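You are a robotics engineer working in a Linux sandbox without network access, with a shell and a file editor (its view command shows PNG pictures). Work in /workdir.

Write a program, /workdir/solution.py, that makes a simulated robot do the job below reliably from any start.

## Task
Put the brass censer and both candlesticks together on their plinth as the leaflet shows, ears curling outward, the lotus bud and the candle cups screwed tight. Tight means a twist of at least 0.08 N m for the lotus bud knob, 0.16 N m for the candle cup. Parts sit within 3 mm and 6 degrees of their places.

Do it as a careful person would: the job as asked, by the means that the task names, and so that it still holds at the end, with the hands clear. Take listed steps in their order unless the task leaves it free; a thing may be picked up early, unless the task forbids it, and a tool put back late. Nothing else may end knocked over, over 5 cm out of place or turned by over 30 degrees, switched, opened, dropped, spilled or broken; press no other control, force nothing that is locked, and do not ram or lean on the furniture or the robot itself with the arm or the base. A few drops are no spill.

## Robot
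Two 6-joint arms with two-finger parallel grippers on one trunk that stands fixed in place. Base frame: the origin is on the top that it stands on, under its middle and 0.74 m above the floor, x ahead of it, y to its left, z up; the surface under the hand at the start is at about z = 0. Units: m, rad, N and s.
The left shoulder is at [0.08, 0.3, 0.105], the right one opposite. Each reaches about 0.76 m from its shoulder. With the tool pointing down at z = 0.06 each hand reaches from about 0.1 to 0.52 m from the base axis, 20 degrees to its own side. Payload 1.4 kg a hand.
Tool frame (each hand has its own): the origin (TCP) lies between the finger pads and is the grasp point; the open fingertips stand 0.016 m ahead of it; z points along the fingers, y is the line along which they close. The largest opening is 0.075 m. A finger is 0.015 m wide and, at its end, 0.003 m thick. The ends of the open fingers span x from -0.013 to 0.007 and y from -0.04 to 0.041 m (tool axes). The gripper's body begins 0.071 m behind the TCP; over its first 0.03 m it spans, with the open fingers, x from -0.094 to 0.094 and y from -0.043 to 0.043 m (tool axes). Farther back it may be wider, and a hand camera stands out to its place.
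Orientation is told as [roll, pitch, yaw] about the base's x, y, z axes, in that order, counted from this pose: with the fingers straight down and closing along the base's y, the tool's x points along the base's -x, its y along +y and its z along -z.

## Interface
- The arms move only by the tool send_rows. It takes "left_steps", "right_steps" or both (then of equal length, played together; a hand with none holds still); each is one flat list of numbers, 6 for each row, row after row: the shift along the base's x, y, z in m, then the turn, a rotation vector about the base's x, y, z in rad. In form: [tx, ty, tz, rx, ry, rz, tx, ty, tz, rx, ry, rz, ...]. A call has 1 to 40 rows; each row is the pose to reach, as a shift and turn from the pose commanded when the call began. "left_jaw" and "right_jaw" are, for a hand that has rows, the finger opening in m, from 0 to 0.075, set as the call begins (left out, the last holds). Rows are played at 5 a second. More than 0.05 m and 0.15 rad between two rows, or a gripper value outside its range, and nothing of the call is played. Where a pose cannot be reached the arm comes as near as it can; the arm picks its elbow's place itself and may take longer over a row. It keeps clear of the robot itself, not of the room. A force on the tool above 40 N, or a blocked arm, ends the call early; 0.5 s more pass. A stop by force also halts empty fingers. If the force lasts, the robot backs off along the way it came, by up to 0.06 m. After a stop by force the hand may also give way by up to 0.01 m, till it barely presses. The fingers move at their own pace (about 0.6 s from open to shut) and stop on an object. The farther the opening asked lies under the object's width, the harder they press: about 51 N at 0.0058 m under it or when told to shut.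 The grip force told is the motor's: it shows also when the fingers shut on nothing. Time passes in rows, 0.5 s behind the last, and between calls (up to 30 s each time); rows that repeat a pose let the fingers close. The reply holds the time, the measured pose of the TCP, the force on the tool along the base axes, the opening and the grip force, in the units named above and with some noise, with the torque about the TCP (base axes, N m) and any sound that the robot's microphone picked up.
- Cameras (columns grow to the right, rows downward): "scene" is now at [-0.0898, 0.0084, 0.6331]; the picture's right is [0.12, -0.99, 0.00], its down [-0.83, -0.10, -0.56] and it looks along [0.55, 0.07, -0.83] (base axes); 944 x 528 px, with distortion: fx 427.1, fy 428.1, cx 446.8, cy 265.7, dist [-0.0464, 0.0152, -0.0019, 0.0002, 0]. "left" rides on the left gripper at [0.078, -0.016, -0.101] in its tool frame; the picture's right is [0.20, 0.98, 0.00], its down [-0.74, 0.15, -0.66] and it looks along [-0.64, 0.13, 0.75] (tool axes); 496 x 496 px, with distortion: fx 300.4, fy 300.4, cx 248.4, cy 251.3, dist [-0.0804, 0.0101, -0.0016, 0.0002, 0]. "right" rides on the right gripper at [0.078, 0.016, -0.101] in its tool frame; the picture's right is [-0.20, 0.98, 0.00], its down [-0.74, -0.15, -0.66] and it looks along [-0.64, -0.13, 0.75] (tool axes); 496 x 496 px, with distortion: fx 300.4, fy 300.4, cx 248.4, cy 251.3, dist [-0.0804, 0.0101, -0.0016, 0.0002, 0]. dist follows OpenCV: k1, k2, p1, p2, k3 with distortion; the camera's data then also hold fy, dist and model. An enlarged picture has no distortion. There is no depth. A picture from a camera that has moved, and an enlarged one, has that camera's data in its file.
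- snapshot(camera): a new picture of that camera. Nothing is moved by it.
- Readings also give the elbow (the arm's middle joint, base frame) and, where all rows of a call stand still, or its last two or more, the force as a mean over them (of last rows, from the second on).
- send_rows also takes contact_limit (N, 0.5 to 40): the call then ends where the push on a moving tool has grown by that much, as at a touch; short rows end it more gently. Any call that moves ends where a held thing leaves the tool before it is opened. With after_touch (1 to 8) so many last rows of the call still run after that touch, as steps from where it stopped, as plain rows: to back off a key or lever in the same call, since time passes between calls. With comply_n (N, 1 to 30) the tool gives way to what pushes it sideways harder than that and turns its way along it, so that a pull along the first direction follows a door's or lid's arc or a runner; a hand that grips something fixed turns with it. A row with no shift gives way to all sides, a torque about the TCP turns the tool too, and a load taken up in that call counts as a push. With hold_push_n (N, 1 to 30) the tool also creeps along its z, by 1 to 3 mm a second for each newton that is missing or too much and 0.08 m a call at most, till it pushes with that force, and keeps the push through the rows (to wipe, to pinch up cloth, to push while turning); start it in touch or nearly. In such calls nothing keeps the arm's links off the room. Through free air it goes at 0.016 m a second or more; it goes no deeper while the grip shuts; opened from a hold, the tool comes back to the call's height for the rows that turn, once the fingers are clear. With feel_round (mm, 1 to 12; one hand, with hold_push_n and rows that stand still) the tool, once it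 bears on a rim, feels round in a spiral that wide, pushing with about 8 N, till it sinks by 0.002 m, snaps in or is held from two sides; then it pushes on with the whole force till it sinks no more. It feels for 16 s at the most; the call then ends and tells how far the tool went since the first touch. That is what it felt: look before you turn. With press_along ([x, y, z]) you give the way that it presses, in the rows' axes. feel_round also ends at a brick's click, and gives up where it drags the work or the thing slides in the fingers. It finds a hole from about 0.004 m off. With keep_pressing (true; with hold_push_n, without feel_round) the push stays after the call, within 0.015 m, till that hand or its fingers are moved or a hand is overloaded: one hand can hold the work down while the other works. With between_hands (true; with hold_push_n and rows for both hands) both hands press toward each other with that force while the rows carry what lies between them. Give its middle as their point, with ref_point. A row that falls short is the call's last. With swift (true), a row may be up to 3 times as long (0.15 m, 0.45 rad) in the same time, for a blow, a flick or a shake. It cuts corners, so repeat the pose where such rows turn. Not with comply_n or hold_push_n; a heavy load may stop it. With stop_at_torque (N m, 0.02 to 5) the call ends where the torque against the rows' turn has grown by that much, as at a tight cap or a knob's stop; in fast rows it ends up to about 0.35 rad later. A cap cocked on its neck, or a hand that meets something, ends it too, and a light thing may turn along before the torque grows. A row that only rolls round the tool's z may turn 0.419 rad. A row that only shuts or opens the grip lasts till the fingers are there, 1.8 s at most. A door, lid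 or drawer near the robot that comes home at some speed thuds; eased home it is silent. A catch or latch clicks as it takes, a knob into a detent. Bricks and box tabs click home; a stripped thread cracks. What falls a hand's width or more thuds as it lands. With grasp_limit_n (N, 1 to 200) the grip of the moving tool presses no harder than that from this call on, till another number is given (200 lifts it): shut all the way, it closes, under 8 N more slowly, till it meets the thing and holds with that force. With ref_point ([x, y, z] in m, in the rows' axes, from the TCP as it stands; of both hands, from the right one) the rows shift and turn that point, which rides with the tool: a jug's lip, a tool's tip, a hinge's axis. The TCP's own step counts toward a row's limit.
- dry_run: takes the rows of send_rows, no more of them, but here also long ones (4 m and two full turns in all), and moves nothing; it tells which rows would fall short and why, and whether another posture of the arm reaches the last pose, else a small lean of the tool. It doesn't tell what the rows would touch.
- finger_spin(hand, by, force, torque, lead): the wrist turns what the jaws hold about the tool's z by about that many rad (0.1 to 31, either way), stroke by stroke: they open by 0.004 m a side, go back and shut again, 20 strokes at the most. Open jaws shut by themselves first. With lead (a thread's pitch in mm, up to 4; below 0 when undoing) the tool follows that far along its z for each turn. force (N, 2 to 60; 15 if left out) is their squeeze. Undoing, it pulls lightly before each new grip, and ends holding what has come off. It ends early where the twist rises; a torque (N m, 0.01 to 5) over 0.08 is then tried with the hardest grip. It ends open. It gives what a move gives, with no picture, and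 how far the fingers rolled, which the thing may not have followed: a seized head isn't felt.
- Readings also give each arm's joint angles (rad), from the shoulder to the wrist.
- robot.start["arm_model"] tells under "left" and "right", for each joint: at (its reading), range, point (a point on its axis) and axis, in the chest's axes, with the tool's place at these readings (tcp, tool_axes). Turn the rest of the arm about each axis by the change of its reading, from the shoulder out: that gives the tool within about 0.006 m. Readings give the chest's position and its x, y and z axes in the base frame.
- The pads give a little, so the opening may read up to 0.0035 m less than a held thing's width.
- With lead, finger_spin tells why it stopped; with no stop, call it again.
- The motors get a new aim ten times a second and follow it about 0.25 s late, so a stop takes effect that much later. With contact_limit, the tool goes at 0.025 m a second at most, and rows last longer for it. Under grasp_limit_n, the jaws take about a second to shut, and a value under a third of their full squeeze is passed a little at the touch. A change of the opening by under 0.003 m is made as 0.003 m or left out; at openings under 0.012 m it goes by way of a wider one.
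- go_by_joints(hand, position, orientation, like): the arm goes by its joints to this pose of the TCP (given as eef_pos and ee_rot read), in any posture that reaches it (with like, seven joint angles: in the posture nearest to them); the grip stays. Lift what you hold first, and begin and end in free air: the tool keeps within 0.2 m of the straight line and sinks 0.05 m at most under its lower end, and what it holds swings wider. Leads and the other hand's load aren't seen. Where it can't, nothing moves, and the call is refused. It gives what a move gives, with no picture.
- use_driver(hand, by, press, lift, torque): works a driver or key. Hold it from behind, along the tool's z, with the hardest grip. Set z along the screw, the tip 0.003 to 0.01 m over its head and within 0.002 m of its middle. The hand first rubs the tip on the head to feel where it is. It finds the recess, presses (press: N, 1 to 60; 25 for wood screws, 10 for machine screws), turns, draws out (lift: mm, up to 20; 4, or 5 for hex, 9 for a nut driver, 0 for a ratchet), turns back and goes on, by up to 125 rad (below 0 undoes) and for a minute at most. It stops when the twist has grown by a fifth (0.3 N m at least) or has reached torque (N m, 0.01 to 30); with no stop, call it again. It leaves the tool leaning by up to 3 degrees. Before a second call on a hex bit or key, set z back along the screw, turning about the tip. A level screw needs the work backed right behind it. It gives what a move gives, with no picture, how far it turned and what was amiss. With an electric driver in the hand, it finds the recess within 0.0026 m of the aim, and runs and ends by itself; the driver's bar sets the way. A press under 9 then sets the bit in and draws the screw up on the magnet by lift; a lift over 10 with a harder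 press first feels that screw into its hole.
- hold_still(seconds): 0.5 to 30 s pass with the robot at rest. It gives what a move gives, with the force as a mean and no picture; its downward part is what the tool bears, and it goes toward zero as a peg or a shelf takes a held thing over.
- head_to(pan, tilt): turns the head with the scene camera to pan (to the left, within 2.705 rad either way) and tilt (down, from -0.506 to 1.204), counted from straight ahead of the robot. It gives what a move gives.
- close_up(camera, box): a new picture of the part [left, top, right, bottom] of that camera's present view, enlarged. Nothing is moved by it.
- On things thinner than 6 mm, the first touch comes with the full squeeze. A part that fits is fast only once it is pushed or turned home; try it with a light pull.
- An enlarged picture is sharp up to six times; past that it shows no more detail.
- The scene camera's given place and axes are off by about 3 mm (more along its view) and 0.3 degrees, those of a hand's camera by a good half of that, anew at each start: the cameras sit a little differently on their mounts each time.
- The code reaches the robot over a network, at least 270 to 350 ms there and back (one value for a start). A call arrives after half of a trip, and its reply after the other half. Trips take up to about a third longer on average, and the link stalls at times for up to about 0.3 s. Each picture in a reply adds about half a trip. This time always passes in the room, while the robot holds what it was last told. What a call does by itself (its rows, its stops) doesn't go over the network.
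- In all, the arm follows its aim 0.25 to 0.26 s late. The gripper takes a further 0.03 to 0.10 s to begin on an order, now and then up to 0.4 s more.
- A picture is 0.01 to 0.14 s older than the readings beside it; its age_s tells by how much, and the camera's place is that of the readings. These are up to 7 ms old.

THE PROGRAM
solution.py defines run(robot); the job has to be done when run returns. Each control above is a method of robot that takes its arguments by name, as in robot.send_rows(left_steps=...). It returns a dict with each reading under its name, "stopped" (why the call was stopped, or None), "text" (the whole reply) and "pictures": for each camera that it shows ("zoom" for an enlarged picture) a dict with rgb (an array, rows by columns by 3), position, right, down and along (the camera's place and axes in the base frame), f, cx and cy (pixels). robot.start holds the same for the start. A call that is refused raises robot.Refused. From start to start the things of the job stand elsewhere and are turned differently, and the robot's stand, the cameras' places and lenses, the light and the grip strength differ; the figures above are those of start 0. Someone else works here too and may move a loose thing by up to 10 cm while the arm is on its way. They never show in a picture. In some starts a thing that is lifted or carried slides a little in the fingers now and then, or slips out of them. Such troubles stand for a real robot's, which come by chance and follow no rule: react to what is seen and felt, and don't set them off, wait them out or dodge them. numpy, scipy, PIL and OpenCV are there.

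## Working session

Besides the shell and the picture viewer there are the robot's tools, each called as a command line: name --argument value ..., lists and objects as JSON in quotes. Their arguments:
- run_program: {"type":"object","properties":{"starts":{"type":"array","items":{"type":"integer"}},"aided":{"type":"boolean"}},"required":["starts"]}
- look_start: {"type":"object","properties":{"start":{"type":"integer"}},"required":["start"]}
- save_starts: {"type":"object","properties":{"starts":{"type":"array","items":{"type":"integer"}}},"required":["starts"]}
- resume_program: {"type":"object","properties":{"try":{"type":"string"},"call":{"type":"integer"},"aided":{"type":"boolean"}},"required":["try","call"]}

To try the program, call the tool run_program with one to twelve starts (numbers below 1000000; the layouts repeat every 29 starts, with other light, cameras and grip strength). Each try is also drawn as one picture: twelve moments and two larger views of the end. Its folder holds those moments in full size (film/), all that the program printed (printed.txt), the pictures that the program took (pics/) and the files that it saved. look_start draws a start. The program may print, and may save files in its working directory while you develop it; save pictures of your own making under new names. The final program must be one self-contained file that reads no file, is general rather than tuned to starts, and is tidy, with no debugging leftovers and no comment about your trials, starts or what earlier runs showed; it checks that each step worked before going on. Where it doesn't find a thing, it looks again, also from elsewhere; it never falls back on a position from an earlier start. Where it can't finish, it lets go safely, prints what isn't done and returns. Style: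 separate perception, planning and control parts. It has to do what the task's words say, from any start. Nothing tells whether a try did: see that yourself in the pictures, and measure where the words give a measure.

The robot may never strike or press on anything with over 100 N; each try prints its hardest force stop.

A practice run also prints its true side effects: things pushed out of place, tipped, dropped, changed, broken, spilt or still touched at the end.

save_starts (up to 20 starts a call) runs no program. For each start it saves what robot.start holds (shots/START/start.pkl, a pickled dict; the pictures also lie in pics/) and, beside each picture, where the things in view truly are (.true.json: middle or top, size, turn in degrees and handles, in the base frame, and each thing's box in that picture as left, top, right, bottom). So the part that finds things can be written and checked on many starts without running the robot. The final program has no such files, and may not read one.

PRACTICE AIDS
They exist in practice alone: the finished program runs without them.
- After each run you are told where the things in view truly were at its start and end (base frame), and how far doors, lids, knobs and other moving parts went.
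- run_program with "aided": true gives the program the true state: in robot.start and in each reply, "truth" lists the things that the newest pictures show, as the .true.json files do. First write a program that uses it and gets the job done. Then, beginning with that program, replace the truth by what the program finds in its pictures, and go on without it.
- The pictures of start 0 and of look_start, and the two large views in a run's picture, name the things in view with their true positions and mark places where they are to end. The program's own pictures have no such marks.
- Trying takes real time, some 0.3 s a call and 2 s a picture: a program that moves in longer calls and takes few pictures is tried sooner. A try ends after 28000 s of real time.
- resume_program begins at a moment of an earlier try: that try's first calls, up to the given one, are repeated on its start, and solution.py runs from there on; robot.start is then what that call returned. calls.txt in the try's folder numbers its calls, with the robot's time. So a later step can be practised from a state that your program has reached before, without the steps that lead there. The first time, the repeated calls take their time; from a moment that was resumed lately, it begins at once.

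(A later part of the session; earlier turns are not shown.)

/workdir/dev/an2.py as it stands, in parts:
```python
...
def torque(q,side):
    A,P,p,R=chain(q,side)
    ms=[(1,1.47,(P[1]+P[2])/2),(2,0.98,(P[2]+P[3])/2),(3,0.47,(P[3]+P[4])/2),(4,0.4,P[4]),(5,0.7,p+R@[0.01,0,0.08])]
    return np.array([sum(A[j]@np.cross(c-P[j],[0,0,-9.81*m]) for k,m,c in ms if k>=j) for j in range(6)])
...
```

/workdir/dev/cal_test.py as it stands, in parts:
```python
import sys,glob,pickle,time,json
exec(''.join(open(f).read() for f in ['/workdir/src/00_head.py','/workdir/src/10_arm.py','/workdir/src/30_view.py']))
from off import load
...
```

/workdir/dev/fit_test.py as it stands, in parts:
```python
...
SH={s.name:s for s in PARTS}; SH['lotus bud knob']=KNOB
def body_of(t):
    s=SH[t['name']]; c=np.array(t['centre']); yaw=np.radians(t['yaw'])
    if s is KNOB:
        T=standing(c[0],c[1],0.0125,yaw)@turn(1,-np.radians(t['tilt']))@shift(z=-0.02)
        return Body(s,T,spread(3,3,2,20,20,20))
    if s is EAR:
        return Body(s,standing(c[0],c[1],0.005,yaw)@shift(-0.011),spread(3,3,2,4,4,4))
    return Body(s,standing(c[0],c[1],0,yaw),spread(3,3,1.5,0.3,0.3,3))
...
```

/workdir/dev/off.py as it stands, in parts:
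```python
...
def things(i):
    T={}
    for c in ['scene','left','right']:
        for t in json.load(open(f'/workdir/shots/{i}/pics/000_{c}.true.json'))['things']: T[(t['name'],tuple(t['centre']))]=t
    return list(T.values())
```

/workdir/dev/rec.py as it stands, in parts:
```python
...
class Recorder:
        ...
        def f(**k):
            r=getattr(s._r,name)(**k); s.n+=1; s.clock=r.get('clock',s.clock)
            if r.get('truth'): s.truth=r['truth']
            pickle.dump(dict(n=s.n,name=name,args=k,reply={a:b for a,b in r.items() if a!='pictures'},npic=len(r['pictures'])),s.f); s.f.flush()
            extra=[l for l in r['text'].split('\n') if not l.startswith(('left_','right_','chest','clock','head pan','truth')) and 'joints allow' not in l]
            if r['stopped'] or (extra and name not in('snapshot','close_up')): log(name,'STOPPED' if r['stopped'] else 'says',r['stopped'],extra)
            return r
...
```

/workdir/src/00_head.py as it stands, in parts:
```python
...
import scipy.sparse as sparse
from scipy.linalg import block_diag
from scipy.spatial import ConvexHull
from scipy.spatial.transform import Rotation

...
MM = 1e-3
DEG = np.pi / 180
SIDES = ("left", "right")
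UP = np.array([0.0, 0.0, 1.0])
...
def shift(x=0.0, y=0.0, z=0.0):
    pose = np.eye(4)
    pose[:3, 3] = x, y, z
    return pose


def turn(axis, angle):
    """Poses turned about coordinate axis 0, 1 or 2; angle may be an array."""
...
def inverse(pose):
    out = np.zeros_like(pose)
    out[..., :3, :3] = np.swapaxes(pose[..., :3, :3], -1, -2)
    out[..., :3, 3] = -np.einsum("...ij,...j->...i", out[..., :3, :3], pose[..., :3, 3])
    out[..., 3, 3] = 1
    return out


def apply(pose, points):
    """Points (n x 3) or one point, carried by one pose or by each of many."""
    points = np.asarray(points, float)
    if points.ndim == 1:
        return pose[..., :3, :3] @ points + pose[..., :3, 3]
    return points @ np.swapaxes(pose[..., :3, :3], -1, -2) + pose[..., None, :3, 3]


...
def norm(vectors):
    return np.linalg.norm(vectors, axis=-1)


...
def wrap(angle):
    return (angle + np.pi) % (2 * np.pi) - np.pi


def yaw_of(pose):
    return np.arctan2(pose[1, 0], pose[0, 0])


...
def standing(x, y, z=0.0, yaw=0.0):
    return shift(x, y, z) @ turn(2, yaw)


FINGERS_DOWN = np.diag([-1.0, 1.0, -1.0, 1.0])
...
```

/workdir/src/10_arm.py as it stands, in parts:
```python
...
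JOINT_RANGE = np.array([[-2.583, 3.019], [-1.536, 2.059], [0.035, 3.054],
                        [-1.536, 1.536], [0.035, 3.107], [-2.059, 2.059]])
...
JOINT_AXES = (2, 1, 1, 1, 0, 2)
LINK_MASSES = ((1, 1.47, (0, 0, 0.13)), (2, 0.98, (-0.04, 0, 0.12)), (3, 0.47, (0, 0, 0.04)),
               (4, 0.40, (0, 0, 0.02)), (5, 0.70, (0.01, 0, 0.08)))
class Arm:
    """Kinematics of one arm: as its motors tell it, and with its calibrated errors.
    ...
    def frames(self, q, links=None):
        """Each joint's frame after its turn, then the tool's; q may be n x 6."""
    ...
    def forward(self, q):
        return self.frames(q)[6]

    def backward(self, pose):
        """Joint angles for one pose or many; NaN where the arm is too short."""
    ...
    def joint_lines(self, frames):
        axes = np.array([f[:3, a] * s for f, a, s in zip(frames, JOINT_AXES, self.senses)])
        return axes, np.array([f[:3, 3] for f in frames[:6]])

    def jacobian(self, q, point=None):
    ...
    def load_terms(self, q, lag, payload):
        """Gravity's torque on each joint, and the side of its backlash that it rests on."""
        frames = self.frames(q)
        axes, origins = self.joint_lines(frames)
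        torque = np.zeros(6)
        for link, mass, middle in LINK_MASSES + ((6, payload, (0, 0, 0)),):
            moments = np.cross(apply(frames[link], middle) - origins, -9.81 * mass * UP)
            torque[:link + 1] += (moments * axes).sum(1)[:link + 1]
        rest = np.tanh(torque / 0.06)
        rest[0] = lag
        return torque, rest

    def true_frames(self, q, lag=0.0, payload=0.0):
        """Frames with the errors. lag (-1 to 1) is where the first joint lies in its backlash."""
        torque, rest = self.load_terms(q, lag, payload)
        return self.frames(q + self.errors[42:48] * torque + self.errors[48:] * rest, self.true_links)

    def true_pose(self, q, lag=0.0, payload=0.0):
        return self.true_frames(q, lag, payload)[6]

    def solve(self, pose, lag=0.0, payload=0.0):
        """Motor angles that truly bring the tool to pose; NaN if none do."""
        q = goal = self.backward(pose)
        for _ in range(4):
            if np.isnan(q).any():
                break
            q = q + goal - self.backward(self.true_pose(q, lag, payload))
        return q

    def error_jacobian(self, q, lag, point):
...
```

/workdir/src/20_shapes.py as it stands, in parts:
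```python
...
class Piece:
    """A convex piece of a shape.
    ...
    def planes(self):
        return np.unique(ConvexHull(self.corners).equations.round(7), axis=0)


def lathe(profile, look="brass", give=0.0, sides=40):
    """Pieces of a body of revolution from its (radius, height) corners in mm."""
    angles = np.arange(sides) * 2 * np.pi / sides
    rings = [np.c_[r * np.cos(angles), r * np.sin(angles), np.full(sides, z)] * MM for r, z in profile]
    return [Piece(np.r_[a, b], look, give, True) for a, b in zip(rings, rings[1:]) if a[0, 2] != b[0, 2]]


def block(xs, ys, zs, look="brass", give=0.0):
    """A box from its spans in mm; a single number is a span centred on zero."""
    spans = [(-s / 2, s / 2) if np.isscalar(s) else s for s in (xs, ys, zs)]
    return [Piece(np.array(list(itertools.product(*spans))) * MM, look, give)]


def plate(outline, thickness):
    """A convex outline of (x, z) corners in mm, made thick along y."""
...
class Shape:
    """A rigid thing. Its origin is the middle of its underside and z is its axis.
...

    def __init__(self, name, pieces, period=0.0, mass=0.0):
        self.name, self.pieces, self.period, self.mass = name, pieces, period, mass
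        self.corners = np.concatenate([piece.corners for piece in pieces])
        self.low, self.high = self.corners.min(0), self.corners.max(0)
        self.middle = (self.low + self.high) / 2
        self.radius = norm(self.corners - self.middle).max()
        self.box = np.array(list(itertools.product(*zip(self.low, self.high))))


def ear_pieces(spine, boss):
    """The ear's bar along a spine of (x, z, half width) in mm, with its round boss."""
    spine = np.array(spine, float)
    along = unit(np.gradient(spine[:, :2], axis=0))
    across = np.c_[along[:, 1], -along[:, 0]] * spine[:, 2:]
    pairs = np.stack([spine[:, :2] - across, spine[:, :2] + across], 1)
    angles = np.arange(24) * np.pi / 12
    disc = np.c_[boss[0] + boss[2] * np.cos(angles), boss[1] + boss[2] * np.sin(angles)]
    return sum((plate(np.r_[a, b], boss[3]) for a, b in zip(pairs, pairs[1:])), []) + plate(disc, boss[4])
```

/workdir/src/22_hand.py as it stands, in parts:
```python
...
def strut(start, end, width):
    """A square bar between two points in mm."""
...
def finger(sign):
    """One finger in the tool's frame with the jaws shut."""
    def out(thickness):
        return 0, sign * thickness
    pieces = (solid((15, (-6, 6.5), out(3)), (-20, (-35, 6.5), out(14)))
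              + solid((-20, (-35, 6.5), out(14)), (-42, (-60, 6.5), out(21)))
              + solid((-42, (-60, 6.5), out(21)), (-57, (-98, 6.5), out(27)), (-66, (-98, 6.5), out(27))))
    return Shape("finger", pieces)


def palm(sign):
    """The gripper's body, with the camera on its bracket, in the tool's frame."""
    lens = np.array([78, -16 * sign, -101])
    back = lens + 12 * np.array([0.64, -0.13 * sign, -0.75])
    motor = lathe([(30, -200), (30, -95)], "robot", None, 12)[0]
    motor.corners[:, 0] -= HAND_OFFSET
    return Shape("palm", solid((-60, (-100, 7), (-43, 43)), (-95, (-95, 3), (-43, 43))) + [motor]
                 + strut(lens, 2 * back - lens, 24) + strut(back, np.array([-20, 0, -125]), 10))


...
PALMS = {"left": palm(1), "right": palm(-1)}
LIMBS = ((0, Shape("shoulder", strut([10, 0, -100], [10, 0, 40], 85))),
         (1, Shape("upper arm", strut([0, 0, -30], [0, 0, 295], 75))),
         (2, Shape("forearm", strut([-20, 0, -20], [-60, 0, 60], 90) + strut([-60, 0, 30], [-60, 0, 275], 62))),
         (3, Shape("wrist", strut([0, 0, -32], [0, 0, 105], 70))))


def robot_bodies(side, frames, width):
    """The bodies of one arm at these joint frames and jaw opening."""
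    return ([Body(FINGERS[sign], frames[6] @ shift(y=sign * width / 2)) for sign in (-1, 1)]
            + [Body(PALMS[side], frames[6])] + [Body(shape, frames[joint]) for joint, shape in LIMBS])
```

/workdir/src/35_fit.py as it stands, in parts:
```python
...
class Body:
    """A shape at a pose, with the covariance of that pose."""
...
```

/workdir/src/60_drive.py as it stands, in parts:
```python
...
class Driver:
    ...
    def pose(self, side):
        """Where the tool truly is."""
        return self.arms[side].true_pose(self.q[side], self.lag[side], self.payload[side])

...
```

View /tmp/a.png

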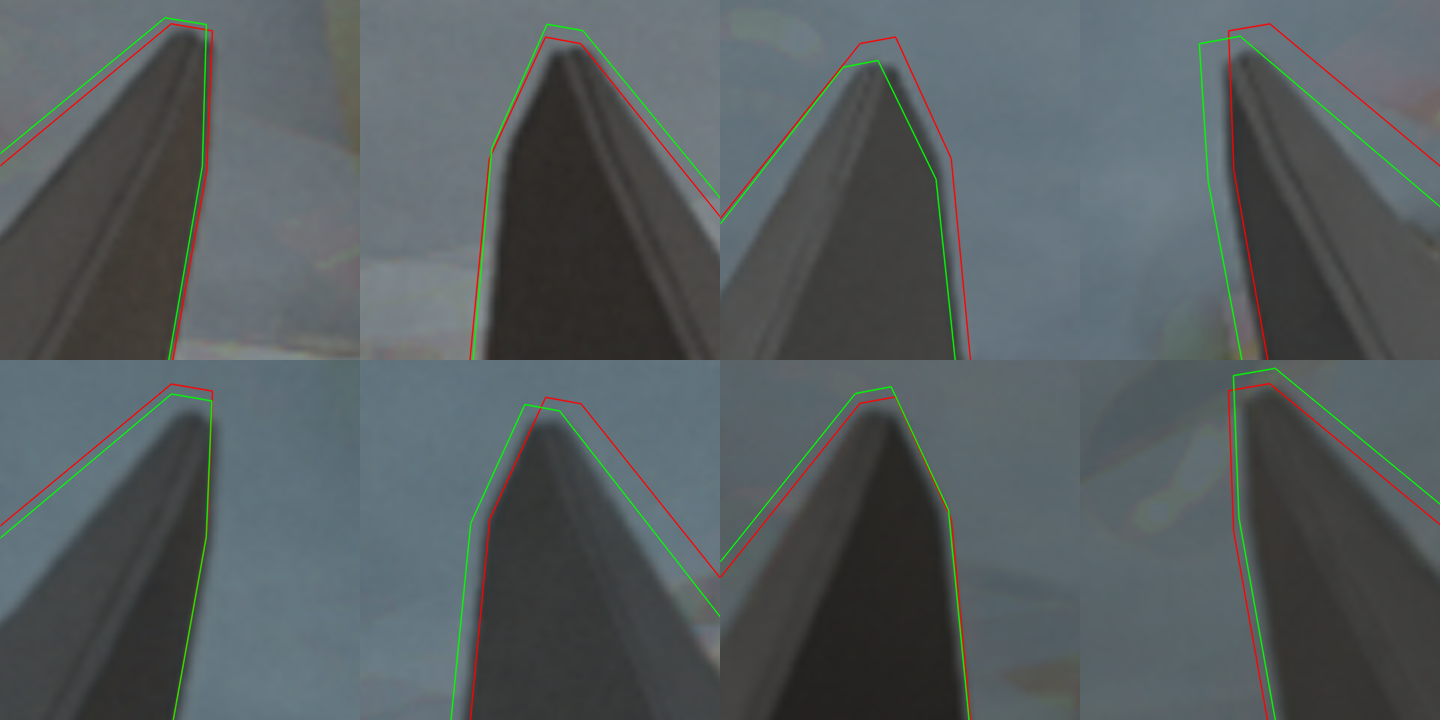

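```bash
cd /workdir && python3 - <<'EOF'
import re
p='src/10_arm.py'; s=open(p).read()
s=s.replace('''        axes = np.array([f[:3, a] * s for f, a, s in zip(frames, JOINT_AXES, self.senses)])
        return axes, np.array([f[:3, 3] for f in frames[:6]])
''','''        axes = np.stack([f[..., :3, a] * s for f, a, s in zip(frames, JOINT_AXES, self.senses)], -2)
        return axes, np.stack([f[..., :3, 3] for f in frames[:6]], -2)
''')
s=s.replace('''        torque = np.zeros(6)
        for link, mass, middle in LINK_MASSES + ((6, payload, (0, 0, 0)),):
            moments = np.cross(apply(frames[link], middle) - origins, -9.81 * mass * UP)
            torque[:link + 1] += (moments * axes).sum(1)[:link + 1]
        rest = np.tanh(torque / 0.06)
        rest[0] = lag
''','''        torque = np.zeros(np.shape(q))
        for link, mass, middle in LINK_MASSES + ((6, payload, (0, 0, 0)),):
            lever = apply(frames[link], middle)[..., None, :] - origins
            moments = 9.81 * mass * (lever[..., 0] * axes[..., 1] - lever[..., 1] * axes[..., 0])
            torque[..., :link + 1] += moments[..., :link + 1]
        rest = np.tanh(torque / 0.06)
        rest[..., 0] = lag
''')
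s=s.replace('''    def solve(self, pose, lag=0.0, payload=0.0):
        """Motor angles that truly bring the tool to pose; NaN if none do."""
        q = goal = self.backward(pose)
        for _ in range(4):
            if np.isnan(q).any():
                break
            q = q + goal - self.backward(self.true_pose(q, lag, payload))
        return q
''','''    def solve(self, pose, lag=0.0, payload=0.0, rounds=4):
        """Motor angles that truly bring the tool to one pose or many; NaN if none do."""
        q = goal = self.backward(pose)
        for _ in range(rounds):
            q = q + wrap(goal - self.backward(self.true_pose(q, lag, payload)))
        return q
''')
open(p,'w').write(s)
p='src/00_head.py'; s=open(p).read()
s=s.replace("from scipy.linalg import block_diag\n","from scipy.linalg import block_diag\nfrom scipy.ndimage import distance_transform_edt\n")
open(p,'w').write(s)
p='src/20_shapes.py'; s=open(p).read()
s=s.replace('''        return np.unique(ConvexHull(self.corners).equations.round(7), axis=0)
''','''        return np.unique(ConvexHull(self.corners).equations.round(7), axis=0)

    def distance(self, points):
        """At least how far points are from the piece; negative inside it."""
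        return (points @ self.planes[:, :3].T + self.planes[:, 3]).max(-1)

    def skin(self, gap):
        """Points about gap apart all over the surface."""
        points = [self.corners]
        for a, b, c in self.corners[ConvexHull(self.corners).simplices]:
            steps = int(2 * norm(np.array([b - a, c - b, a - c])).max() / gap) + 1
            i, j = np.tril_indices(steps + 1)
            points.append(a + np.outer(i / steps, b - a) + np.outer(j / steps, c - b))
        points = np.concatenate(points)
        kept = np.unique(np.round(points / gap).astype(int), axis=0, return_index=True)[1]
        return points[np.union1d(kept, np.arange(8 * (len(self.corners) <= 16)))]
''')
s=s.replace('''    def __init__(self, name, pieces, period=0.0, mass=0.0):
        self.name, self.pieces, self.period, self.mass = name, pieces, period, mass
''','''    def __init__(self, name, pieces, period=0.0, mass=0.0, holds=(), gap=6 * MM):
        self.name, self.pieces, self.period, self.mass, self.holds, self.gap = name, pieces, period, mass, holds, gap
''')
s=s.replace('''        self.box = np.array(list(itertools.product(*zip(self.low, self.high))))
''','''        self.box = np.array(list(itertools.product(*zip(self.low, self.high))))

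    @functools.cached_property
    def field(self):
        """Distances to the shape on a grid around it: first corner, cell size, values."""
        cell = max(1.25 * MM, (np.prod(self.high - self.low + 0.03) / 3e5) ** (1 / 3))
        corner = self.low - 0.015
        filled = np.zeros(np.ceil((self.high + 0.015 - corner) / cell).astype(int) + 1, bool)
        for piece in self.pieces:
            spans = tuple(slice(int(a), int(b) + 2) for a, b in
                          zip((piece.corners.min(0) - corner) / cell, (piece.corners.max(0) - corner) / cell))
            points = np.moveaxis(np.mgrid[spans], 0, -1) * cell + corner
            filled[spans] |= piece.distance(points) < 0.4 * cell
        return corner, cell, (distance_transform_edt(~filled) * cell).astype(np.float32)

    def distance(self, points):
        """How far points in the shape's frame are from it."""
        if len(self.pieces) <= 2 and not self.pieces[0].round:
            return np.min([piece.distance(points) for piece in self.pieces], 0)
        corner, cell, values = self.field
        place = (points - corner) / cell
        within = np.clip(place, 0, np.array(values.shape) - 1)
        index = (within + 0.5).astype(int)
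        return np.hypot(values[index[..., 0], index[..., 1], index[..., 2]], norm(place - within) * cell)

    @functools.cached_property
    def clusters(self):
        """The surface as groups of points: (middle, radius, points) for each."""
        groups = [piece.skin(self.gap) for piece in self.pieces]
        if self.holds:
            groups = [np.concatenate(groups)]
        return [(g.mean(0), norm(g - g.mean(0)).max(), g) for g in groups]

    @functools.cached_property
    def grasps(self):
        """Tool poses in the shape's frame, by hold, lean and azimuth; NaN where a hold has none."""
        return np.array([hold.tool_poses() for hold in self.holds])


LEANS = np.arange(-127.5, 136, 7.5) * DEG
AZIMUTHS = np.arange(24) * 15 * DEG
FINGER_END = 15.5 * MM


class Hold:
    """A place to grip a shape, in mm.

    point lies midway between the two pads, which are width apart. The fingers' ends
    reach depth below it. every is the turn (degrees) between the azimuths that fit.
    """

    def __init__(self, point, width, depth, every=15, first=0, cost=0.0):
        self.point, self.width, self.depth = np.array(point) * MM, width * MM, depth * MM
        self.fits = (np.round(AZIMUTHS / DEG) - first) % every == 0
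        self.cost = cost

    def tool_pose(self, lean, azimuth):
        """The tool in the shape's frame, leaning from the shape's axis toward azimuth."""
        pad = shift((self.depth - 6 * MM) * np.sin(lean), 0,
                    max(self.depth * np.cos(lean), min(self.depth, 7 * MM)) - FINGER_END)
        return shift(*self.point) @ turn(2, azimuth) @ turn(1, -lean) @ FINGERS_DOWN @ pad

    def tool_poses(self):
        poses = np.array([self.tool_pose(lean, AZIMUTHS) for lean in LEANS])
        poses[:, ~self.fits] = np.nan
        return poses
''')
open(p,'w').write(s)
EOF
cat > src/21_parts.py <<'EOF'
def rounded_board(length, width, bottom, top, radius):
    layers = ((0, 2, 1), (2, 0, 1), (2, 2, 0), (0.85, 0.85, 0.42))
    corners = [block(length - a * radius, width - b * radius, (bottom + c * radius, top - c * radius))[0].corners
               for a, b, c in layers]
    return [Piece(np.concatenate(corners), "wood")]


PLINTH_TOP = 20.5 * MM
RING_OFFSET = 131.7 * MM
SOCKET_OFFSET = 52.5 * MM

PLINTH = Shape("plinth", rounded_board(360, 110, 8, 20.5, 2.3) + block(334, 70, (20.5, 25), "wood", None), np.pi)
STAND = Shape("censer stand",
              block(80, 56, (0, 7.5)) + block(66.8, 44.6, (7.5, 12.5))
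              + lathe([(20.4, 12.5), (13.3, 22), (12, 28), (13.9, 36), (22, 43), (22, 45)]) + block(23.8, 13.4, (45, 55)),
              np.pi, 0.4, [Hold((0, 0, 44), 44, 13)])
BOWL = Shape("censer bowl",
             block(37, 31, (0, 10))
             + lathe([(21, 10), (27.1, 15), (35.8, 20), (42.4, 31), (43.5, 38), (42.6, 47), (35.4, 58), (25, 65)], give=0.02)
             + lathe([(27.9, 65), (27.9, 75)]) + block((43, 61.4), 15.7, (28, 51.5)) + block((-61.4, -43), 15.7, (28, 51.5)),
             np.pi, 0.4, [Hold((0, 0, 70), 55.8, 3.5)])
LID = Shape("censer lid",
            lathe([(23, 0), (23, 7), (28.5, 7), (28.5, 15)])
            + lathe([(28.5, 15), (24.6, 20.4), (19.3, 26.4), (14.9, 30.3), (10, 32)], give=0.02)
            + lathe([(10, 32), (10, 35), (3, 35), (3, 42), (2, 43)]),
            0, 0.15, [Hold((0, 0, 11), 57, 4)])
KNOB = Shape("lotus bud",
             lathe([(10.5, 0), (10.5, 3), (7, 6), (7, 9)])
             + lathe([(7, 9), (11.4, 14), (12, 19), (10.2, 27), (5, 35), (0.9, 40)], give=0.04),
             0, 0.06, [Hold((0, 0, 18), 24, 8)])
EAR = Shape("censer ear",
            block(10, 8, (0, 23))
            + ear_pieces([(0, 23, 6), (0, 45, 6), (3, 58, 6), (10, 69, 6), (19, 75, 5)], (21, 75, 9, 8, 10)),
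            2 * np.pi, 0.06, [Hold((0, 0, 40), 8, 9, 180), Hold((2, 0, 55), 8, 9, 180), Hold((21, 0, 75), 10, 8, 180)])
FOOT = Shape("candlestick foot",
             lathe([(29.2, 0), (29.2, 6.2), (11.4, 24.5), (11.4, 35.7)])
             + lathe([(3, 35.7), (3, 147), (2, 148)], "steel"),
             0, 0.3, [Hold((0, 0, 85), 6, 12), Hold((0, 0, 105), 6, 12, cost=0.2), Hold((0, 0, 30), 23, 4, cost=0.5)])
STEM = Shape("fluted stem",
             lathe([(13.5, 0), (13.5, 3), (10.2, 5.8)])
             + lathe([(10.2, 5.8), (16.5, 12), (17.8, 18), (17.4, 24), (14.6, 31), (9.4, 40.8)], give=0.03)
             + lathe([(9.4, 40.8), (9.4, 44.4), (12, 47), (12, 50)]),
             0, 0.2, [Hold((0, 0, 48.5), 24, 9)])
PAN = Shape("drip pan", lathe([(12, 0), (40, 3.3), (40, 5), (11.5, 5), (11.5, 16)]),
            0, 0.12, [Hold((0, 0, 11), 23, 4)])
NECK = Shape("plain neck",
             lathe([(12.5, 0), (12.5, 3), (8.5, 6), (8.5, 16), (11.5, 19), (8.5, 22), (8.5, 32), (12.5, 35), (12.5, 38)]),
             0, 0.08, [Hold((0, 0, 36.5), 25, 13)])
CUP = Shape("candle cup", lathe([(11.5, 0), (11.5, 3), (9, 5), (9, 8.5), (13.5, 13.5), (13.7, 28), (17, 32), (17, 34)]),
            0, 0.08, [Hold((0, 0, 33), 34, 12)])
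EAR_BLOCK = Shape("ear block", block(56, 75, (0, 5), "wood") + block((-12.5, 12.5), 69, (5, 26), "wood"), np.pi)
POST = Shape("camera post", lathe([(62, 0), (62, 30)], "robot", None, 12) + block((-70, 35), 70, (30, 700), "robot", None))
PARTS = (STAND, BOWL, LID, KNOB, EAR, FOOT, STEM, PAN, NECK, CUP)


EOF
python3 - <<'EOF'
p='/workdir/src/22_hand.py'; s=open(p).read()
s=s.replace('return Shape("finger", pieces)','return Shape("finger", pieces, gap=5 * MM)')
s=s.replace('np.array([-20, 0, -125]), 10))','np.array([-20, 0, -125]), 10), gap=9 * MM)')
s=s.replace('''LIMBS = ((0, Shape("shoulder", strut([10, 0, -100], [10, 0, 40], 85))),
         (1, Shape("upper arm", strut([0, 0, -30], [0, 0, 295], 75))),
         (2, Shape("forearm", strut([-20, 0, -20], [-60, 0, 60], 90) + strut([-60, 0, 30], [-60, 0, 275], 62))),
         (3, Shape("wrist", strut([0, 0, -32], [0, 0, 105], 70))))
''','''LIMBS = [Shape(name, pieces, gap=20 * MM) for name, pieces in (
    ("shoulder", strut([10, 0, -100], [10, 0, 40], 85)),
    ("upper arm", strut([0, 0, -30], [0, 0, 295], 75)),
    ("forearm", strut([-20, 0, -20], [-60, 0, 60], 90) + strut([-60, 0, 30], [-60, 0, 275], 62)),
    ("wrist", strut([0, 0, -32], [0, 0, 105], 70)))]
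''')
s=s.replace("[Body(shape, frames[joint]) for joint, shape in LIMBS])","[Body(shape, frame) for shape, frame in zip(LIMBS, frames)])")
open(p,'w').write(s)
EOF
python3 - <<'EOF'
exec(open('/workdir/dev/ofl.py').read())
for i in range(29):
    T=things(i); n={}
    for t in T: n[t['name']]=n.get(t['name'],0)+1
    E=[t for t in T if t['name']=='censer ear']; B=[t for t in T if t['name']=='ear block']; P=[t for t in T if 'plinth' in t['name']][0]
    K=[t for t in T if 'knob' in t['name']]
    s=f"{i} n={len(T)} plinth {P['centre'][:2]} {P['yaw']}"
    if B and E:
        b=standing(*B[0]['centre'][:2],0,np.radians(B[0]['yaw'])); s+=f" block {B[0]['centre'][:2]} {B[0]['yaw']} "+str([(apply(inverse(b),np.array(e['centre']))[:2]*1000).round().tolist()+[e['yaw']-B[0]['yaw'],e['tilt']] for e in E])
    print(s,[(k['centre'][:2],k['yaw']) for k in K])
EOF
```

```text
0 n=16 plinth [0.258, -0.02] -12.0 block [0.264, -0.166] -89.0 [[10.0, -23.0, 0.0, 3], [10.0, 22.0, 0.0, 3]] [([0.526, -0.255], 107.0)]
1 n=16 plinth [0.283, -0.154] -76.0 [([0.167, -0.512], -56.0)]
2 n=16 plinth [0.321, 0.36] 7.0 [([0.426, 0.058], -92.0)]
3 n=16 plinth [0.307, -0.052] -89.0 block [0.281, -0.307] -64.0 [[11.0, -22.0, 0.0, 3], [10.0, 23.0, 0.0, 3]] [([0.158, -0.313], -56.0)]
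4 n=16 plinth [0.31, 0.167] -88.0 [([0.205, -0.339], -65.0)]
5 n=16 plinth [0.275, -0.112] -86.0 block [0.277, -0.353] -74.0 [[10.0, -23.0, 0.0, 3], [9.0, 22.0, 0.0, 3]] []
6 n=16 plinth [0.292, 0.078] -89.0 [([0.54, -0.226], -42.0)]
7 n=16 plinth [0.29, -0.23] -90.0 [([0.122, -0.487], 41.0)]
8 n=16 plinth [0.221, -0.093] -91.0 [([0.47, -0.199], -110.0)]
9 n=16 plinth [0.272, 0.0] -90.0 block [0.315, -0.236] -79.0 [[10.0, -22.0, 0.0, 3], [10.0, 22.0, 0.0, 3]] []
10 n=16 plinth [0.26, 0.081] -87.0 [([0.115, -0.109], -26.0)]
11 n=16 plinth [0.251, -0.205] -95.0 []
12 n=16 plinth [0.271, 0.053] -94.0 [([0.409, -0.08], -23.0)]
13 n=16 plinth [0.3, -0.053] 76.0 block [0.275, -0.287] -91.0 [[10.0, -23.0, 0.0, 3], [11.0, 22.0, 0.0, 3]] [([0.166, -0.303], -122.0)]
14 n=16 plinth [0.148, 0.143] 7.0 [([0.388, -0.237], 55.0)]
15 n=16 plinth [0.267, 0.161] -88.0 [([0.438, -0.193], -60.0)]
16 n=16 plinth [0.288, 0.046] 79.0 [([0.242, -0.198], -141.0)]
17 n=16 plinth [0.322, -0.057] -82.0 [([0.445, -0.107], -96.0)]
18 n=16 plinth [0.297, 0.165] -91.0 [([0.401, 0.04], 87.0)]
19 n=16 plinth [0.287, -0.131] -90.0 [([0.153, -0.566], -158.0)]
20 n=16 plinth [0.288, 0.262] -92.0 [([0.174, 0.046], -7.0)]
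21 n=16 plinth [0.28, 0.05] -89.0 [([0.165, -0.186], 178.0)]
22 n=16 plinth [0.291, 0.071] -88.0 block [0.168, -0.185] -97.0 [[11.0, -22.0, 0.0, 3], [10.0, 22.0, 0.0, 3]] [([0.209, -0.337], 26.0)]
23 n=16 plinth [0.29, -0.018] -87.0 [([0.408, -0.198], 82.0)]
24 n=16 plinth [0.305, 0.283] -86.0 [([0.447, -0.037], -19.0)]
25 n=16 plinth [0.251, -0.209] -93.0 [([0.058, -0.466], -141.0)]
26 n=16 plinth [0.287, 0.274] -89.0 [([0.486, 0.157], 23.0)]
27 n=16 plinth [0.28, 0.14] -90.0 [([0.174, 0.126], -132.0)]
28 n=16 plinth [0.29, 0.07] -90.0 [([0.324, -0.306], -104.0)]
```

```bash
cd /workdir && cat > src/50_plan.py <<'EOF'
# =============================================================================
# Planning
# =============================================================================

FAR = 0.04
LEAST_GAP = 4 * MM
JOINT_MARGIN = 0.04
JAW_ROOM = 18 * MM
BACK_OFF = 45 * MM
HOVER = 10 * MM
JOINT_WEIGHTS = np.array([0.35, 0.3, 0.3, 0.18, 0.15, 0.07])


def opening_for(hold):
    return min(0.075, hold.width + JAW_ROOM)


def gaps_between(movers, bodies):
    """Least distance from moving groups of points to bodies, for each of n cases; FAR at most.

    A mover is (n poses, cluster, allowance). A body's pose is one pose, or one for each case.
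    """
    middles = np.array([apply(poses, cluster[0]) for poses, cluster, _ in movers])
    radii = np.array([cluster[1] for _, cluster, _ in movers])[:, None]
    gaps = np.full(middles.shape[1], FAR)
    for body in bodies:
        back = inverse(body.pose)
        local = np.einsum("...ij,...j->...i", back[..., :3, :3], middles) + back[..., :3, 3]
        near = norm(local - np.clip(local, body.shape.low, body.shape.high)) - radii < gaps
        for index in np.flatnonzero(near.any(1)):
            poses, (_, _, points), allowance = movers[index]
            cases = np.flatnonzero(near[index] & (gaps > 0))
            relative = (back if back.ndim == 2 else back[cases]) @ poses[cases]
            gaps[cases] = np.minimum(gaps[cases], body.shape.distance(apply(relative, points)).min(1) + allowance)
    return gaps


def clearance(arm, q, width, obstacles, held=None, brushed=()):
    """Least gap between the arm (and what it holds) and everything else, for each row of q.

    held is a shape and its pose in the tool's frame. The fingertips may come near brushed bodies.
    """
    frames = arm.frames(q, arm.true_links)
    fingers = [(frames[6] @ shift(y=sign * width / 2), FINGERS[sign].clusters) for sign in (-1, 1)]
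    tips = [(poses, clusters[0], 2.5 * MM) for poses, clusters in fingers]
    hand = [(poses, cluster, MM) for poses, clusters in fingers for cluster in clusters[1:]]
    hand += [(frames[6], cluster, -MM) for cluster in PALMS[arm.side].clusters]
    load = [(frames[6] @ held[1], held[0].clusters[0], 0.0)] if held else []
    limbs = [(frames[joint], cluster, -4 * MM) for joint in (1, 2, 3) for cluster in LIMBS[joint].clusters]
    own = [Body(LIMBS[joint], frames[joint]) for joint in (0, 1)]
    gaps = np.minimum(gaps_between(tips + hand + load + limbs, obstacles), gaps_between(tips + hand + load, own))
    if brushed:
        gaps = np.minimum(gaps, gaps_between(hand, brushed))
    for poses, (middle, radius, points), allowance in tips + hand + load + limbs:
        low = np.flatnonzero(apply(poses, middle)[:, 2] - radius < gaps)
        heights = poses[low, 2, :3] @ points.T + poses[low, 2, 3:]
        gaps[low] = np.minimum(gaps[low], heights.min(1, initial=1) + allowance)
    return gaps


def strain(arm, q, gaps):
    """A cost that grows as gaps get narrow and joints near their ends."""
    margin = arm.margin(q)
    cost = (6 * MM / np.maximum(gaps, MM)) ** 2 + 0.04 / np.maximum(margin, 0.01) + 0.1 * q[..., 5] ** 2
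    return np.where((gaps >= LEAST_GAP) & (margin >= JOINT_MARGIN), cost, np.inf)


def work_costs(arm, tools, hold, rise, obstacles, brushed=()):
    """Cost of taking or leaving a thing with each tool pose; inf where it can't be done.

    The shut hand goes straight up by rise, and the open hand backs off along its fingers.
    """
    opened = opening_for(hold)
    stages = [(tools, opened), (shift(z=rise) @ tools, hold.width), (tools @ shift(z=-BACK_OFF), opened),
              (tools @ shift(z=-BACK_OFF / 2), opened)]
    stages += [(shift(z=height) @ tools, hold.width) for height in np.arange(0.02, rise - 0.005, 0.025)]
    costs = np.where(tools[:, 2, 2] < -0.3, 0.0, np.inf)
    for poses, _ in stages[:3]:
        live = np.flatnonzero(costs < np.inf)
        costs[live[arm.margin(arm.backward(poses[live])) < -0.1]] = np.inf
    for poses, width in stages:
        live = np.flatnonzero(costs < np.inf)
        q = arm.solve(poses[live], rounds=2)
        costs[live[arm.margin(q) < JOINT_MARGIN]] = np.inf
        q, live = q[costs[live] < np.inf], live[costs[live] < np.inf]
        if len(live):
            gaps = clearance(arm, q, width, obstacles, None, brushed)
            costs[live] = np.maximum(costs[live], strain(arm, q, gaps))
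    return costs


class Spot:
    """A pose that a part is taken from or put at, with what each arm can do there.

    rise is the straight way up from it. brushed are the bodies that it lies in or on.
    With any_turn, every turn of the part that looks the same will do.
    """

    def __init__(self, shape, pose, rise, obstacles, brushed=(), any_turn=False):
        self.shape, self.pose, self.rise, self.any_turn = shape, pose, rise, any_turn
        self.brushed = list(brushed) + [Body(shape, pose)]
        self.obstacles = {side: [b for b in bodies if b not in brushed] for side, bodies in obstacles.items()}
        self.tables = {}

    def table(self, arm):
        """Cost of each grasp, by hold, lean and azimuth."""
        if arm.side not in self.tables:
            self.tables[arm.side] = np.array([
                hold.cost + work_costs(arm, (self.pose @ grasps).reshape(-1, 4, 4), hold, self.rise,
                                       self.obstacles[arm.side], self.brushed).reshape(grasps.shape[:2])
                for hold, grasps in zip(self.shape.holds, self.shape.grasps)])
        return self.tables[arm.side]

    def turns(self):
        """The steps of azimuth by which the part may be turned here."""
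        count = len(AZIMUTHS)
        step = max(1, int(round(count * self.shape.period / (2 * np.pi)))) if self.any_turn else count
        return np.arange(0, count, step)


class Move:
    """One arm takes a part at source with a grasp and leaves it at target, turned about its axis by spin."""

    def __init__(self, side, source, target, index, spin, cost):
        self.side, self.source, self.target, self.spin, self.cost = side, source, target, spin, cost
        self.hold, self.lean = source.shape.holds[index[0]], LEANS[index[1]]
        self.grasp = source.shape.grasps[index]


def best_move(arms, source, target):
    """The cheapest way from one spot to another in one grip; None if there is none."""
    best = None
    for side, arm in arms.items():
        if max(norm(spot.pose[:2, 3] - arm.base[:2]) for spot in (source, target)) > 0.74:
            continue
        if not np.isfinite(source.table(arm)).any():
            continue
        turns = target.turns()
        total = np.array([source.table(arm) + np.roll(target.table(arm), -k, 2) for k in turns])
        total += 0.5 * (LEANS[:, None] - 27 * DEG) ** 2
        k, *index = np.unravel_index(total.argmin(), total.shape)
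        if total.min() < (best.cost if best else np.inf):
            best = Move(side, source, target, tuple(index), AZIMUTHS[turns[k]], total.min())
    return best


def dense_line(start, end, step=0.008):
    return np.linspace(start, end, int(np.abs((end - start) * JOINT_WEIGHTS).sum() / step / 1.5) + 2)


def plan_path(arm, start, goal, width, obstacles, held=None, rng=None):
    """Corners of a joint-space path from start to goal that keeps clear; None if none is found."""
    rng = rng or np.random.default_rng(0)
    ends = np.array([start, goal])
    end_gaps = clearance(arm, ends, width, obstacles, held)
    end_tools = arm.frames(ends, arm.true_links)[6]

    def clear(q, wanted):
        tools = arm.frames(q, arm.true_links)[6]
        away = norm(tools[:, None, :3, 3] - end_tools[:, :3, 3])
        needed = np.minimum(wanted, (0.8 * end_gaps - MM + 0.2 * away).min(1))
        return clearance(arm, q, width, obstacles, held) >= needed

    def length(a, b):
        return norm((a - b) * JOINT_WEIGHTS)

    nodes, tried = ends, {}
    for wanted, count, wildness in ((0.022, 0, 0), (0.022, 60, 0.5), (0.016, 90, 1.0), (0.010, 150, 1.5), (0.007, 200, 2)):
        fresh = waypoints_between(arm, ends, count, wildness, rng)
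        nodes = np.r_[nodes, fresh[clear(fresh, wanted)]] if len(fresh) else nodes
        weights = length(nodes[:, None], nodes) + 0.05
        if held:
            downs = (arm.forward(nodes) @ held[1])[:, 2, :3]
            tipping = np.minimum(norm(downs - downs[0]), norm(downs - downs[1])) * held[0].mass
            weights += tipping[:, None] + tipping
        tried = {edge: True for edge, good in tried.items() if good}
        for _ in range(40):
            route = shortest_route(weights)
            edges = [e for e in zip(route, route[1:]) if e not in tried]
            if not route:
                break
            if not edges:
                return nodes[route[1:]]
            for a, b in edges:
                line = dense_line(nodes[a], nodes[b])
                tried[a, b] = tried[b, a] = clear(line[2::4] if len(line) > 2 else line, wanted).all() and clear(line, wanted).all()
                if not tried[a, b]:
                    weights[a, b] = weights[b, a] = np.inf
                    break
    return None


def shortest_route(weights):
    """The cheapest list of nodes from node 0 to node 1; empty if there is none."""
    before = dijkstra(sparse.csr_matrix(np.where(np.isfinite(weights), weights, 0)), indices=0, return_predecessors=True)[1]
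    route = [1]
    while route[-1] > 0:
        route.append(before[route[-1]])
    return route[::-1] if route[-1] == 0 else []


def waypoints_between(arm, ends, count, wildness, rng):
    """Random postures, most of them above the ends of a way or above the way itself."""
    share = np.clip(rng.uniform(-0.7, 1.7, (count * 3, 1)), 0, 1)
    tools = arm.forward(ends[0] + share * (ends[1] - ends[0]))
    lift = rng.uniform(0.1, 1, count * 3)
    tools[:, 2, 3] += lift * np.maximum(0.2 + 0.12 * wildness - tools[:, 2, 3], 0.1 * wildness)
    tools[:, :2, 3] += rng.normal(size=(count * 3, 2)) * 0.04 * wildness
    q = arm.backward(tools)
    q[:, 3] = np.minimum(q[:, 3], JOINT_RANGE[3, 1] - 0.12)
    q[:, 3] -= rng.uniform(0, 0.4 * wildness, count * 3) * rng.integers(0, 2, count * 3)
    return q[arm.margin(q) > 0.08][:count]


EOF
sed -i 's/^from scipy.spatial import ConvexHull/from scipy.sparse.csgraph import dijkstra\nfrom scipy.spatial import ConvexHull/' src/00_head.py
cat > dev/plan_test.py <<'EOF'
exec(open('/workdir/dev/fit_test.py').read().split("if __name__")[0])
ARMS={s:Arm(s) for s in SIDES}
PARK={s:ARMS[s].backward(tool_pose([0.13,0.58*ARMS[s].sign,0.27],1.3*ARMS[s].sign,0.7)) for s in SIDES}
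def world(i):
    T=things(i); parts=[body_of(t) for t in T if t['name'] in SH]; p=[t for t in T if 'plinth' in t['name']][0]
    pl=Body(PLINTH,standing(*p['centre'][:2],0,np.radians(p['yaw']))); E=[b for b in parts if b.shape is EAR]
    blk=Body(EAR_BLOCK,standing(*((E[0].pose[:2,3]+E[1].pose[:2,3])/2),0,yaw_of(E[0].pose)))
    return parts,pl,blk
def obst(bodies):
    return {s:bodies+[Body(POST,np.eye(4))]+robot_bodies(o,ARMS[o].true_frames(PARK[o]),0.075) for s,o in zip(SIDES,SIDES[::-1])}
if __name__=='__main__':
  for i in map(int,sys.argv[1:]) if sys.argv[1:] else range(29):
    parts,pl,blk=world(i); P=pl.pose; t0=time.time(); done=[]; out=[]
    steps=[(FOOT,shift(s*RING_OFFSET,0,PLINTH_TOP),5) for s in(1,-1)]+[(STAND,shift(z=PLINTH_TOP),5),(BOWL,shift(z=.0655),10),(LID,shift(z=.1335),7),(KNOB,shift(z=.1685),8)]
    steps+=[(EAR,turn(2,a)@shift(SOCKET_OFFSET,0,.095),23) for a in(0,np.pi)]+[(sh,shift(s*RING_OFFSET,0,z*MM),168.5-z) for sh,z in((STEM,56),(PAN,106),(NECK,122),(CUP,160)) for s in(1,-1)]
    for sh,rel,entry in steps:
        C=[b for b in parts if b.shape is sh and b not in done]; best=None; why=''
        if not C: out.append('?'); b=Body(sh,P@rel); parts.append(b); done.append(b); continue
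        br=[b for b in done if norm(b.pose[:2,3]-(P@rel)[:2,3])<0.01 or (sh is EAR and b.shape is BOWL)]
        for b in C:
            O=obst([o for o in parts if o is not b]+[pl,blk])
            src=Spot(sh,b.pose,0.035,O,[blk] if sh is EAR else []); tg=Spot(sh,P@rel,entry*MM+HOVER,O,br,True)
            m=best_move(ARMS,src,tg)
            why+='('+''.join(s[0] for s in SIDES if np.isfinite(src.table(ARMS[s])).any())+'>'+''.join(s[0] for s in SIDES if np.isfinite(tg.table(ARMS[s])).any())+')'
            if m and(best is None or m.cost<best[0].cost): best=m,b
        b=best[1] if best else C[0]; b.pose=P@rel; done.append(b)
        nm=sh.name.split()[-1]
        out.append(f"{nm}:{best[0].side[0]}{best[0].lean/DEG:.0f}/{best[0].cost:.1f}" if best else nm.upper()+why)
    print(i,' '.join(out),f'{time.time()-t0:.1f}s')
EOF
python3 dev/plan_test.py
```

```text
0 foot:r68/0.8 foot:r68/0.8 stand:r38/0.2 bowl:l22/0.4 lid:r22/0.5 bud:r52/1.1 EAR(r>lr)(r>lr) EAR(r>l) stem:l52/0.7 ? pan:r22/0.5 pan:l45/0.5 neck:r30/0.3 ? cup:r38/0.3 cup:r30/0.3 8.5s
1 foot:l68/0.7 foot:r68/0.8 stand:l38/0.2 bowl:r38/0.3 lid:r15/1.1 bud:r-60/2.3 EAR(r>l)(r>l) ear:r38/1.4 stem:r52/0.6 stem:r52/0.7 pan:r38/0.5 pan:r22/0.6 neck:r30/0.3 neck:l38/0.2 cup:r38/0.3 ? 7.9s
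2 foot:l68/0.9 foot:r68/0.7 stand:l22/0.2 bowl:l30/0.3 lid:l38/0.3 bud:l52/1.0 ear:l30/0.3 EAR(lr>l) stem:l22/0.7 STEM(lr>r) pan:l30/0.8 PAN(lr>lr) neck:l38/0.3 neck:l30/0.7 cup:l38/0.3 ? 7.2s
3 foot:l68/0.8 foot:r68/0.9 stand:r30/0.2 bowl:l30/0.3 ? bud:l-38/2.2 ear:l52/0.7 ear:r30/0.6 stem:r45/0.8 ? pan:r38/0.5 pan:l38/0.6 neck:r38/0.3 neck:r30/0.3 cup:r38/0.2 cup:l30/0.3 9.4s
4 foot:r68/0.9 foot:l68/1.0 stand:r38/0.2 bowl:l38/0.3 lid:l38/0.3 bud:l-38/1.6 ear:r38/0.4 EAR(lr>) stem:l22/0.6 stem:l60/0.7 pan:l38/0.5 pan:l38/0.7 neck:r38/0.2 neck:l30/0.3 cup:l30/0.3 ? 8.8s
5 foot:r68/0.9 foot:r30/1.8 stand:r30/0.2 bowl:l30/0.3 lid:r30/0.3 ? EAR(lr>lr)(r>lr) EAR(r>lr) stem:r52/0.7 ? pan:r45/0.5 pan:l38/0.4 neck:l52/0.5 neck:l30/0.4 cup:r38/0.3 cup:l30/0.3 8.1s
6 foot:l68/0.9 foot:r68/0.8 stand:l22/0.3 bowl:l30/0.3 lid:l38/0.3 bud:r-38/1.7 ear:l38/0.4 EAR(lr>lr) stem:r38/0.6 ? pan:l22/0.5 pan:l45/0.4 neck:r30/0.3 neck:l30/0.3 cup:l38/0.3 cup:r45/0.3 8.8sTraceback (most recent call last):
  File "/workdir/dev/plan_test.py", line 13, in <module>
    parts,pl,blk=world(i); P=pl.pose; t0=time.time(); done=[]; out=[]
                 ~~~~~^^^
  File "/workdir/dev/plan_test.py", line 7, in world
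    blk=Body(EAR_BLOCK,standing(*((E[0].pose[:2,3]+E[1].pose[:2,3])/2),0,yaw_of(E[0].pose)))
                                                   ~^^^
IndexError: list index out of range
```

```bash
cd /workdir && python3 - <<'EOF'
p='src/50_plan.py'; s=open(p).read()
s=s.replace('''def work_costs(arm, tools, hold, rise, obstacles, brushed=()):''','''def work_costs(arm, tools, hold, rise, thing, obstacles, brushed):''')
s=s.replace('''            gaps = clearance(arm, q, width, obstacles, None, brushed)
''','''            gaps = clearance(arm, q, width, obstacles, None, brushed + [thing] * (width == opened))
''')
s=s.replace("self.brushed = list(brushed) + [Body(shape, pose)]","self.brushed = list(brushed)")
s=s.replace('''                hold.cost + work_costs(arm, (self.pose @ grasps).reshape(-1, 4, 4), hold, self.rise,
                                       self.obstacles[arm.side], self.brushed).reshape(grasps.shape[:2])''','''                hold.cost + work_costs(arm, (self.pose @ grasps).reshape(-1, 4, 4), hold, self.rise,
                                       Body(self.shape, self.pose), self.obstacles[arm.side],
                                       self.brushed).reshape(grasps.shape[:2])''')
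open(p,'w').write(s)
p='dev/plan_test.py'; s=open(p).read()
s=s.replace("(E[0].pose[:2,3]+E[1].pose[:2,3])","(E[0].pose[:2,3]+E[-1].pose[:2,3])")
open(p,'w').write(s)
EOF
(python3 dev/plan_test.py $(seq 0 14) > /tmp/p1.txt &  python3 dev/plan_test.py $(seq 15 28) > /tmp/p2.txt; wait); cat /tmp/p1.txt /tmp/p2.txt | sed -E 's/ (foot|stand|bowl|lid|stem|pan|neck|cup):[lr]-?[0-9]+\/0\.[0-9]//g; s/ \?//g'; head -3 /tmp/p1.txt
```

```text
0 bud:r52/1.1 EAR(r>lr)(r>lr) EAR(r>l) 7.1s
1 lid:r15/1.1 bud:r-60/2.3 EAR(r>l)(r>l) ear:r38/1.4 6.6s
2 foot:l30/1.3 bud:l52/1.0 ear:l30/0.3 EAR(lr>l) STEM(lr>r) PAN(lr>lr) 5.8s
3 bud:l-38/2.2 ear:l52/0.7 ear:r30/0.6 8.5s
4 bud:l-38/1.6 ear:r38/0.4 EAR(lr>l) 8.1s
5 foot:r30/1.2 ear:r-15/2.2 EAR(r>lr) 7.6s
6 bud:r-38/1.7 ear:l38/0.4 EAR(lr>lr) 8.0s
7 bud:r52/0.8 EAR(r>) 7.6s
8 bud:r68/1.3 ear:r15/2.0 ear:r22/0.8 stem:r30/1.0 7.2s
9 ear:l45/0.6 EAR(r>lr) 7.3s
10 bud:r-68/4.5 ear:r38/0.4 EAR(r>lr) 7.8s
11 EAR(r>l)(r>l) ear:r30/0.8 7.3s
12 bud:r68/1.6 ear:l38/0.4 EAR(lr>lr) 7.8s
13 BUD(>lr) ear:r22/0.9 ear:r22/1.5 6.4s
14 lid:l45/1.0 bud:r-52/2.0 ear:l30/1.3 EAR(lr>) stem:l45/3.0 8.1s
15 bud:r52/0.8 ear:r38/0.4 EAR(lr>l) 9.0s
16 bud:r60/0.8 EAR(lr>lr)(lr>lr) ear:r30/0.3 8.0s
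17 bud:r68/1.3 ear:l52/0.5 EAR(r>lr) 8.4s
18 bud:l68/1.3 ear:r38/0.5 EAR(lr>) 8.3s
19 bud:r52/0.8 ear:r-15/2.2 EAR(r>lr) 7.6s
20 bud:l68/2.3 ear:r45/0.4 EAR(lr>) 7.0s
21 BUD(lr>lr) ear:l38/0.5 EAR(r>lr) 8.2s
22 BUD(r>lr) ear:l38/0.4 EAR(lr>lr) 7.6s
23 bud:r52/0.9 ear:l38/0.3 EAR(lr>lr) 7.8s
24 bud:l-45/2.0 ear:r52/0.4 EAR(lr>) 6.4s
25 bud:r52/1.0 EAR(r>l)(r>l) ear:r38/0.6 6.6s
26 BUD(lr>lr) ear:r45/0.3 EAR(lr>) 7.2s
27 bud:l-60/5.1 ear:l30/0.5 EAR(r>lr) 7.6s
28 bud:r60/0.8 ear:l38/0.4 EAR(lr>lr) 8.2s
0 foot:r68/0.7 foot:r68/0.7 stand:r38/0.2 bowl:l22/0.4 lid:r22/0.5 bud:r52/1.1 EAR(r>lr)(r>lr) EAR(r>l) stem:l52/0.7 ? pan:r22/0.5 pan:l45/0.5 neck:r30/0.3 ? cup:r38/0.3 cup:r30/0.3 7.1s
1 foot:l68/0.6 foot:r68/0.7 stand:l38/0.2 bowl:r38/0.3 lid:r15/1.1 bud:r-60/2.3 EAR(r>l)(r>l) ear:r38/1.4 stem:r52/0.6 stem:r52/0.7 pan:r38/0.5 pan:r22/0.6 neck:r30/0.3 neck:l38/0.2 cup:r38/0.3 ? 6.6s
2 foot:l68/0.7 foot:l30/1.3 stand:l22/0.2 bowl:l30/0.3 lid:l38/0.3 bud:l52/1.0 ear:l30/0.3 EAR(lr>l) stem:l22/0.7 STEM(lr>r) pan:l30/0.8 PAN(lr>lr) neck:l38/0.3 neck:l30/0.7 cup:l38/0.3 ? 5.8s
```

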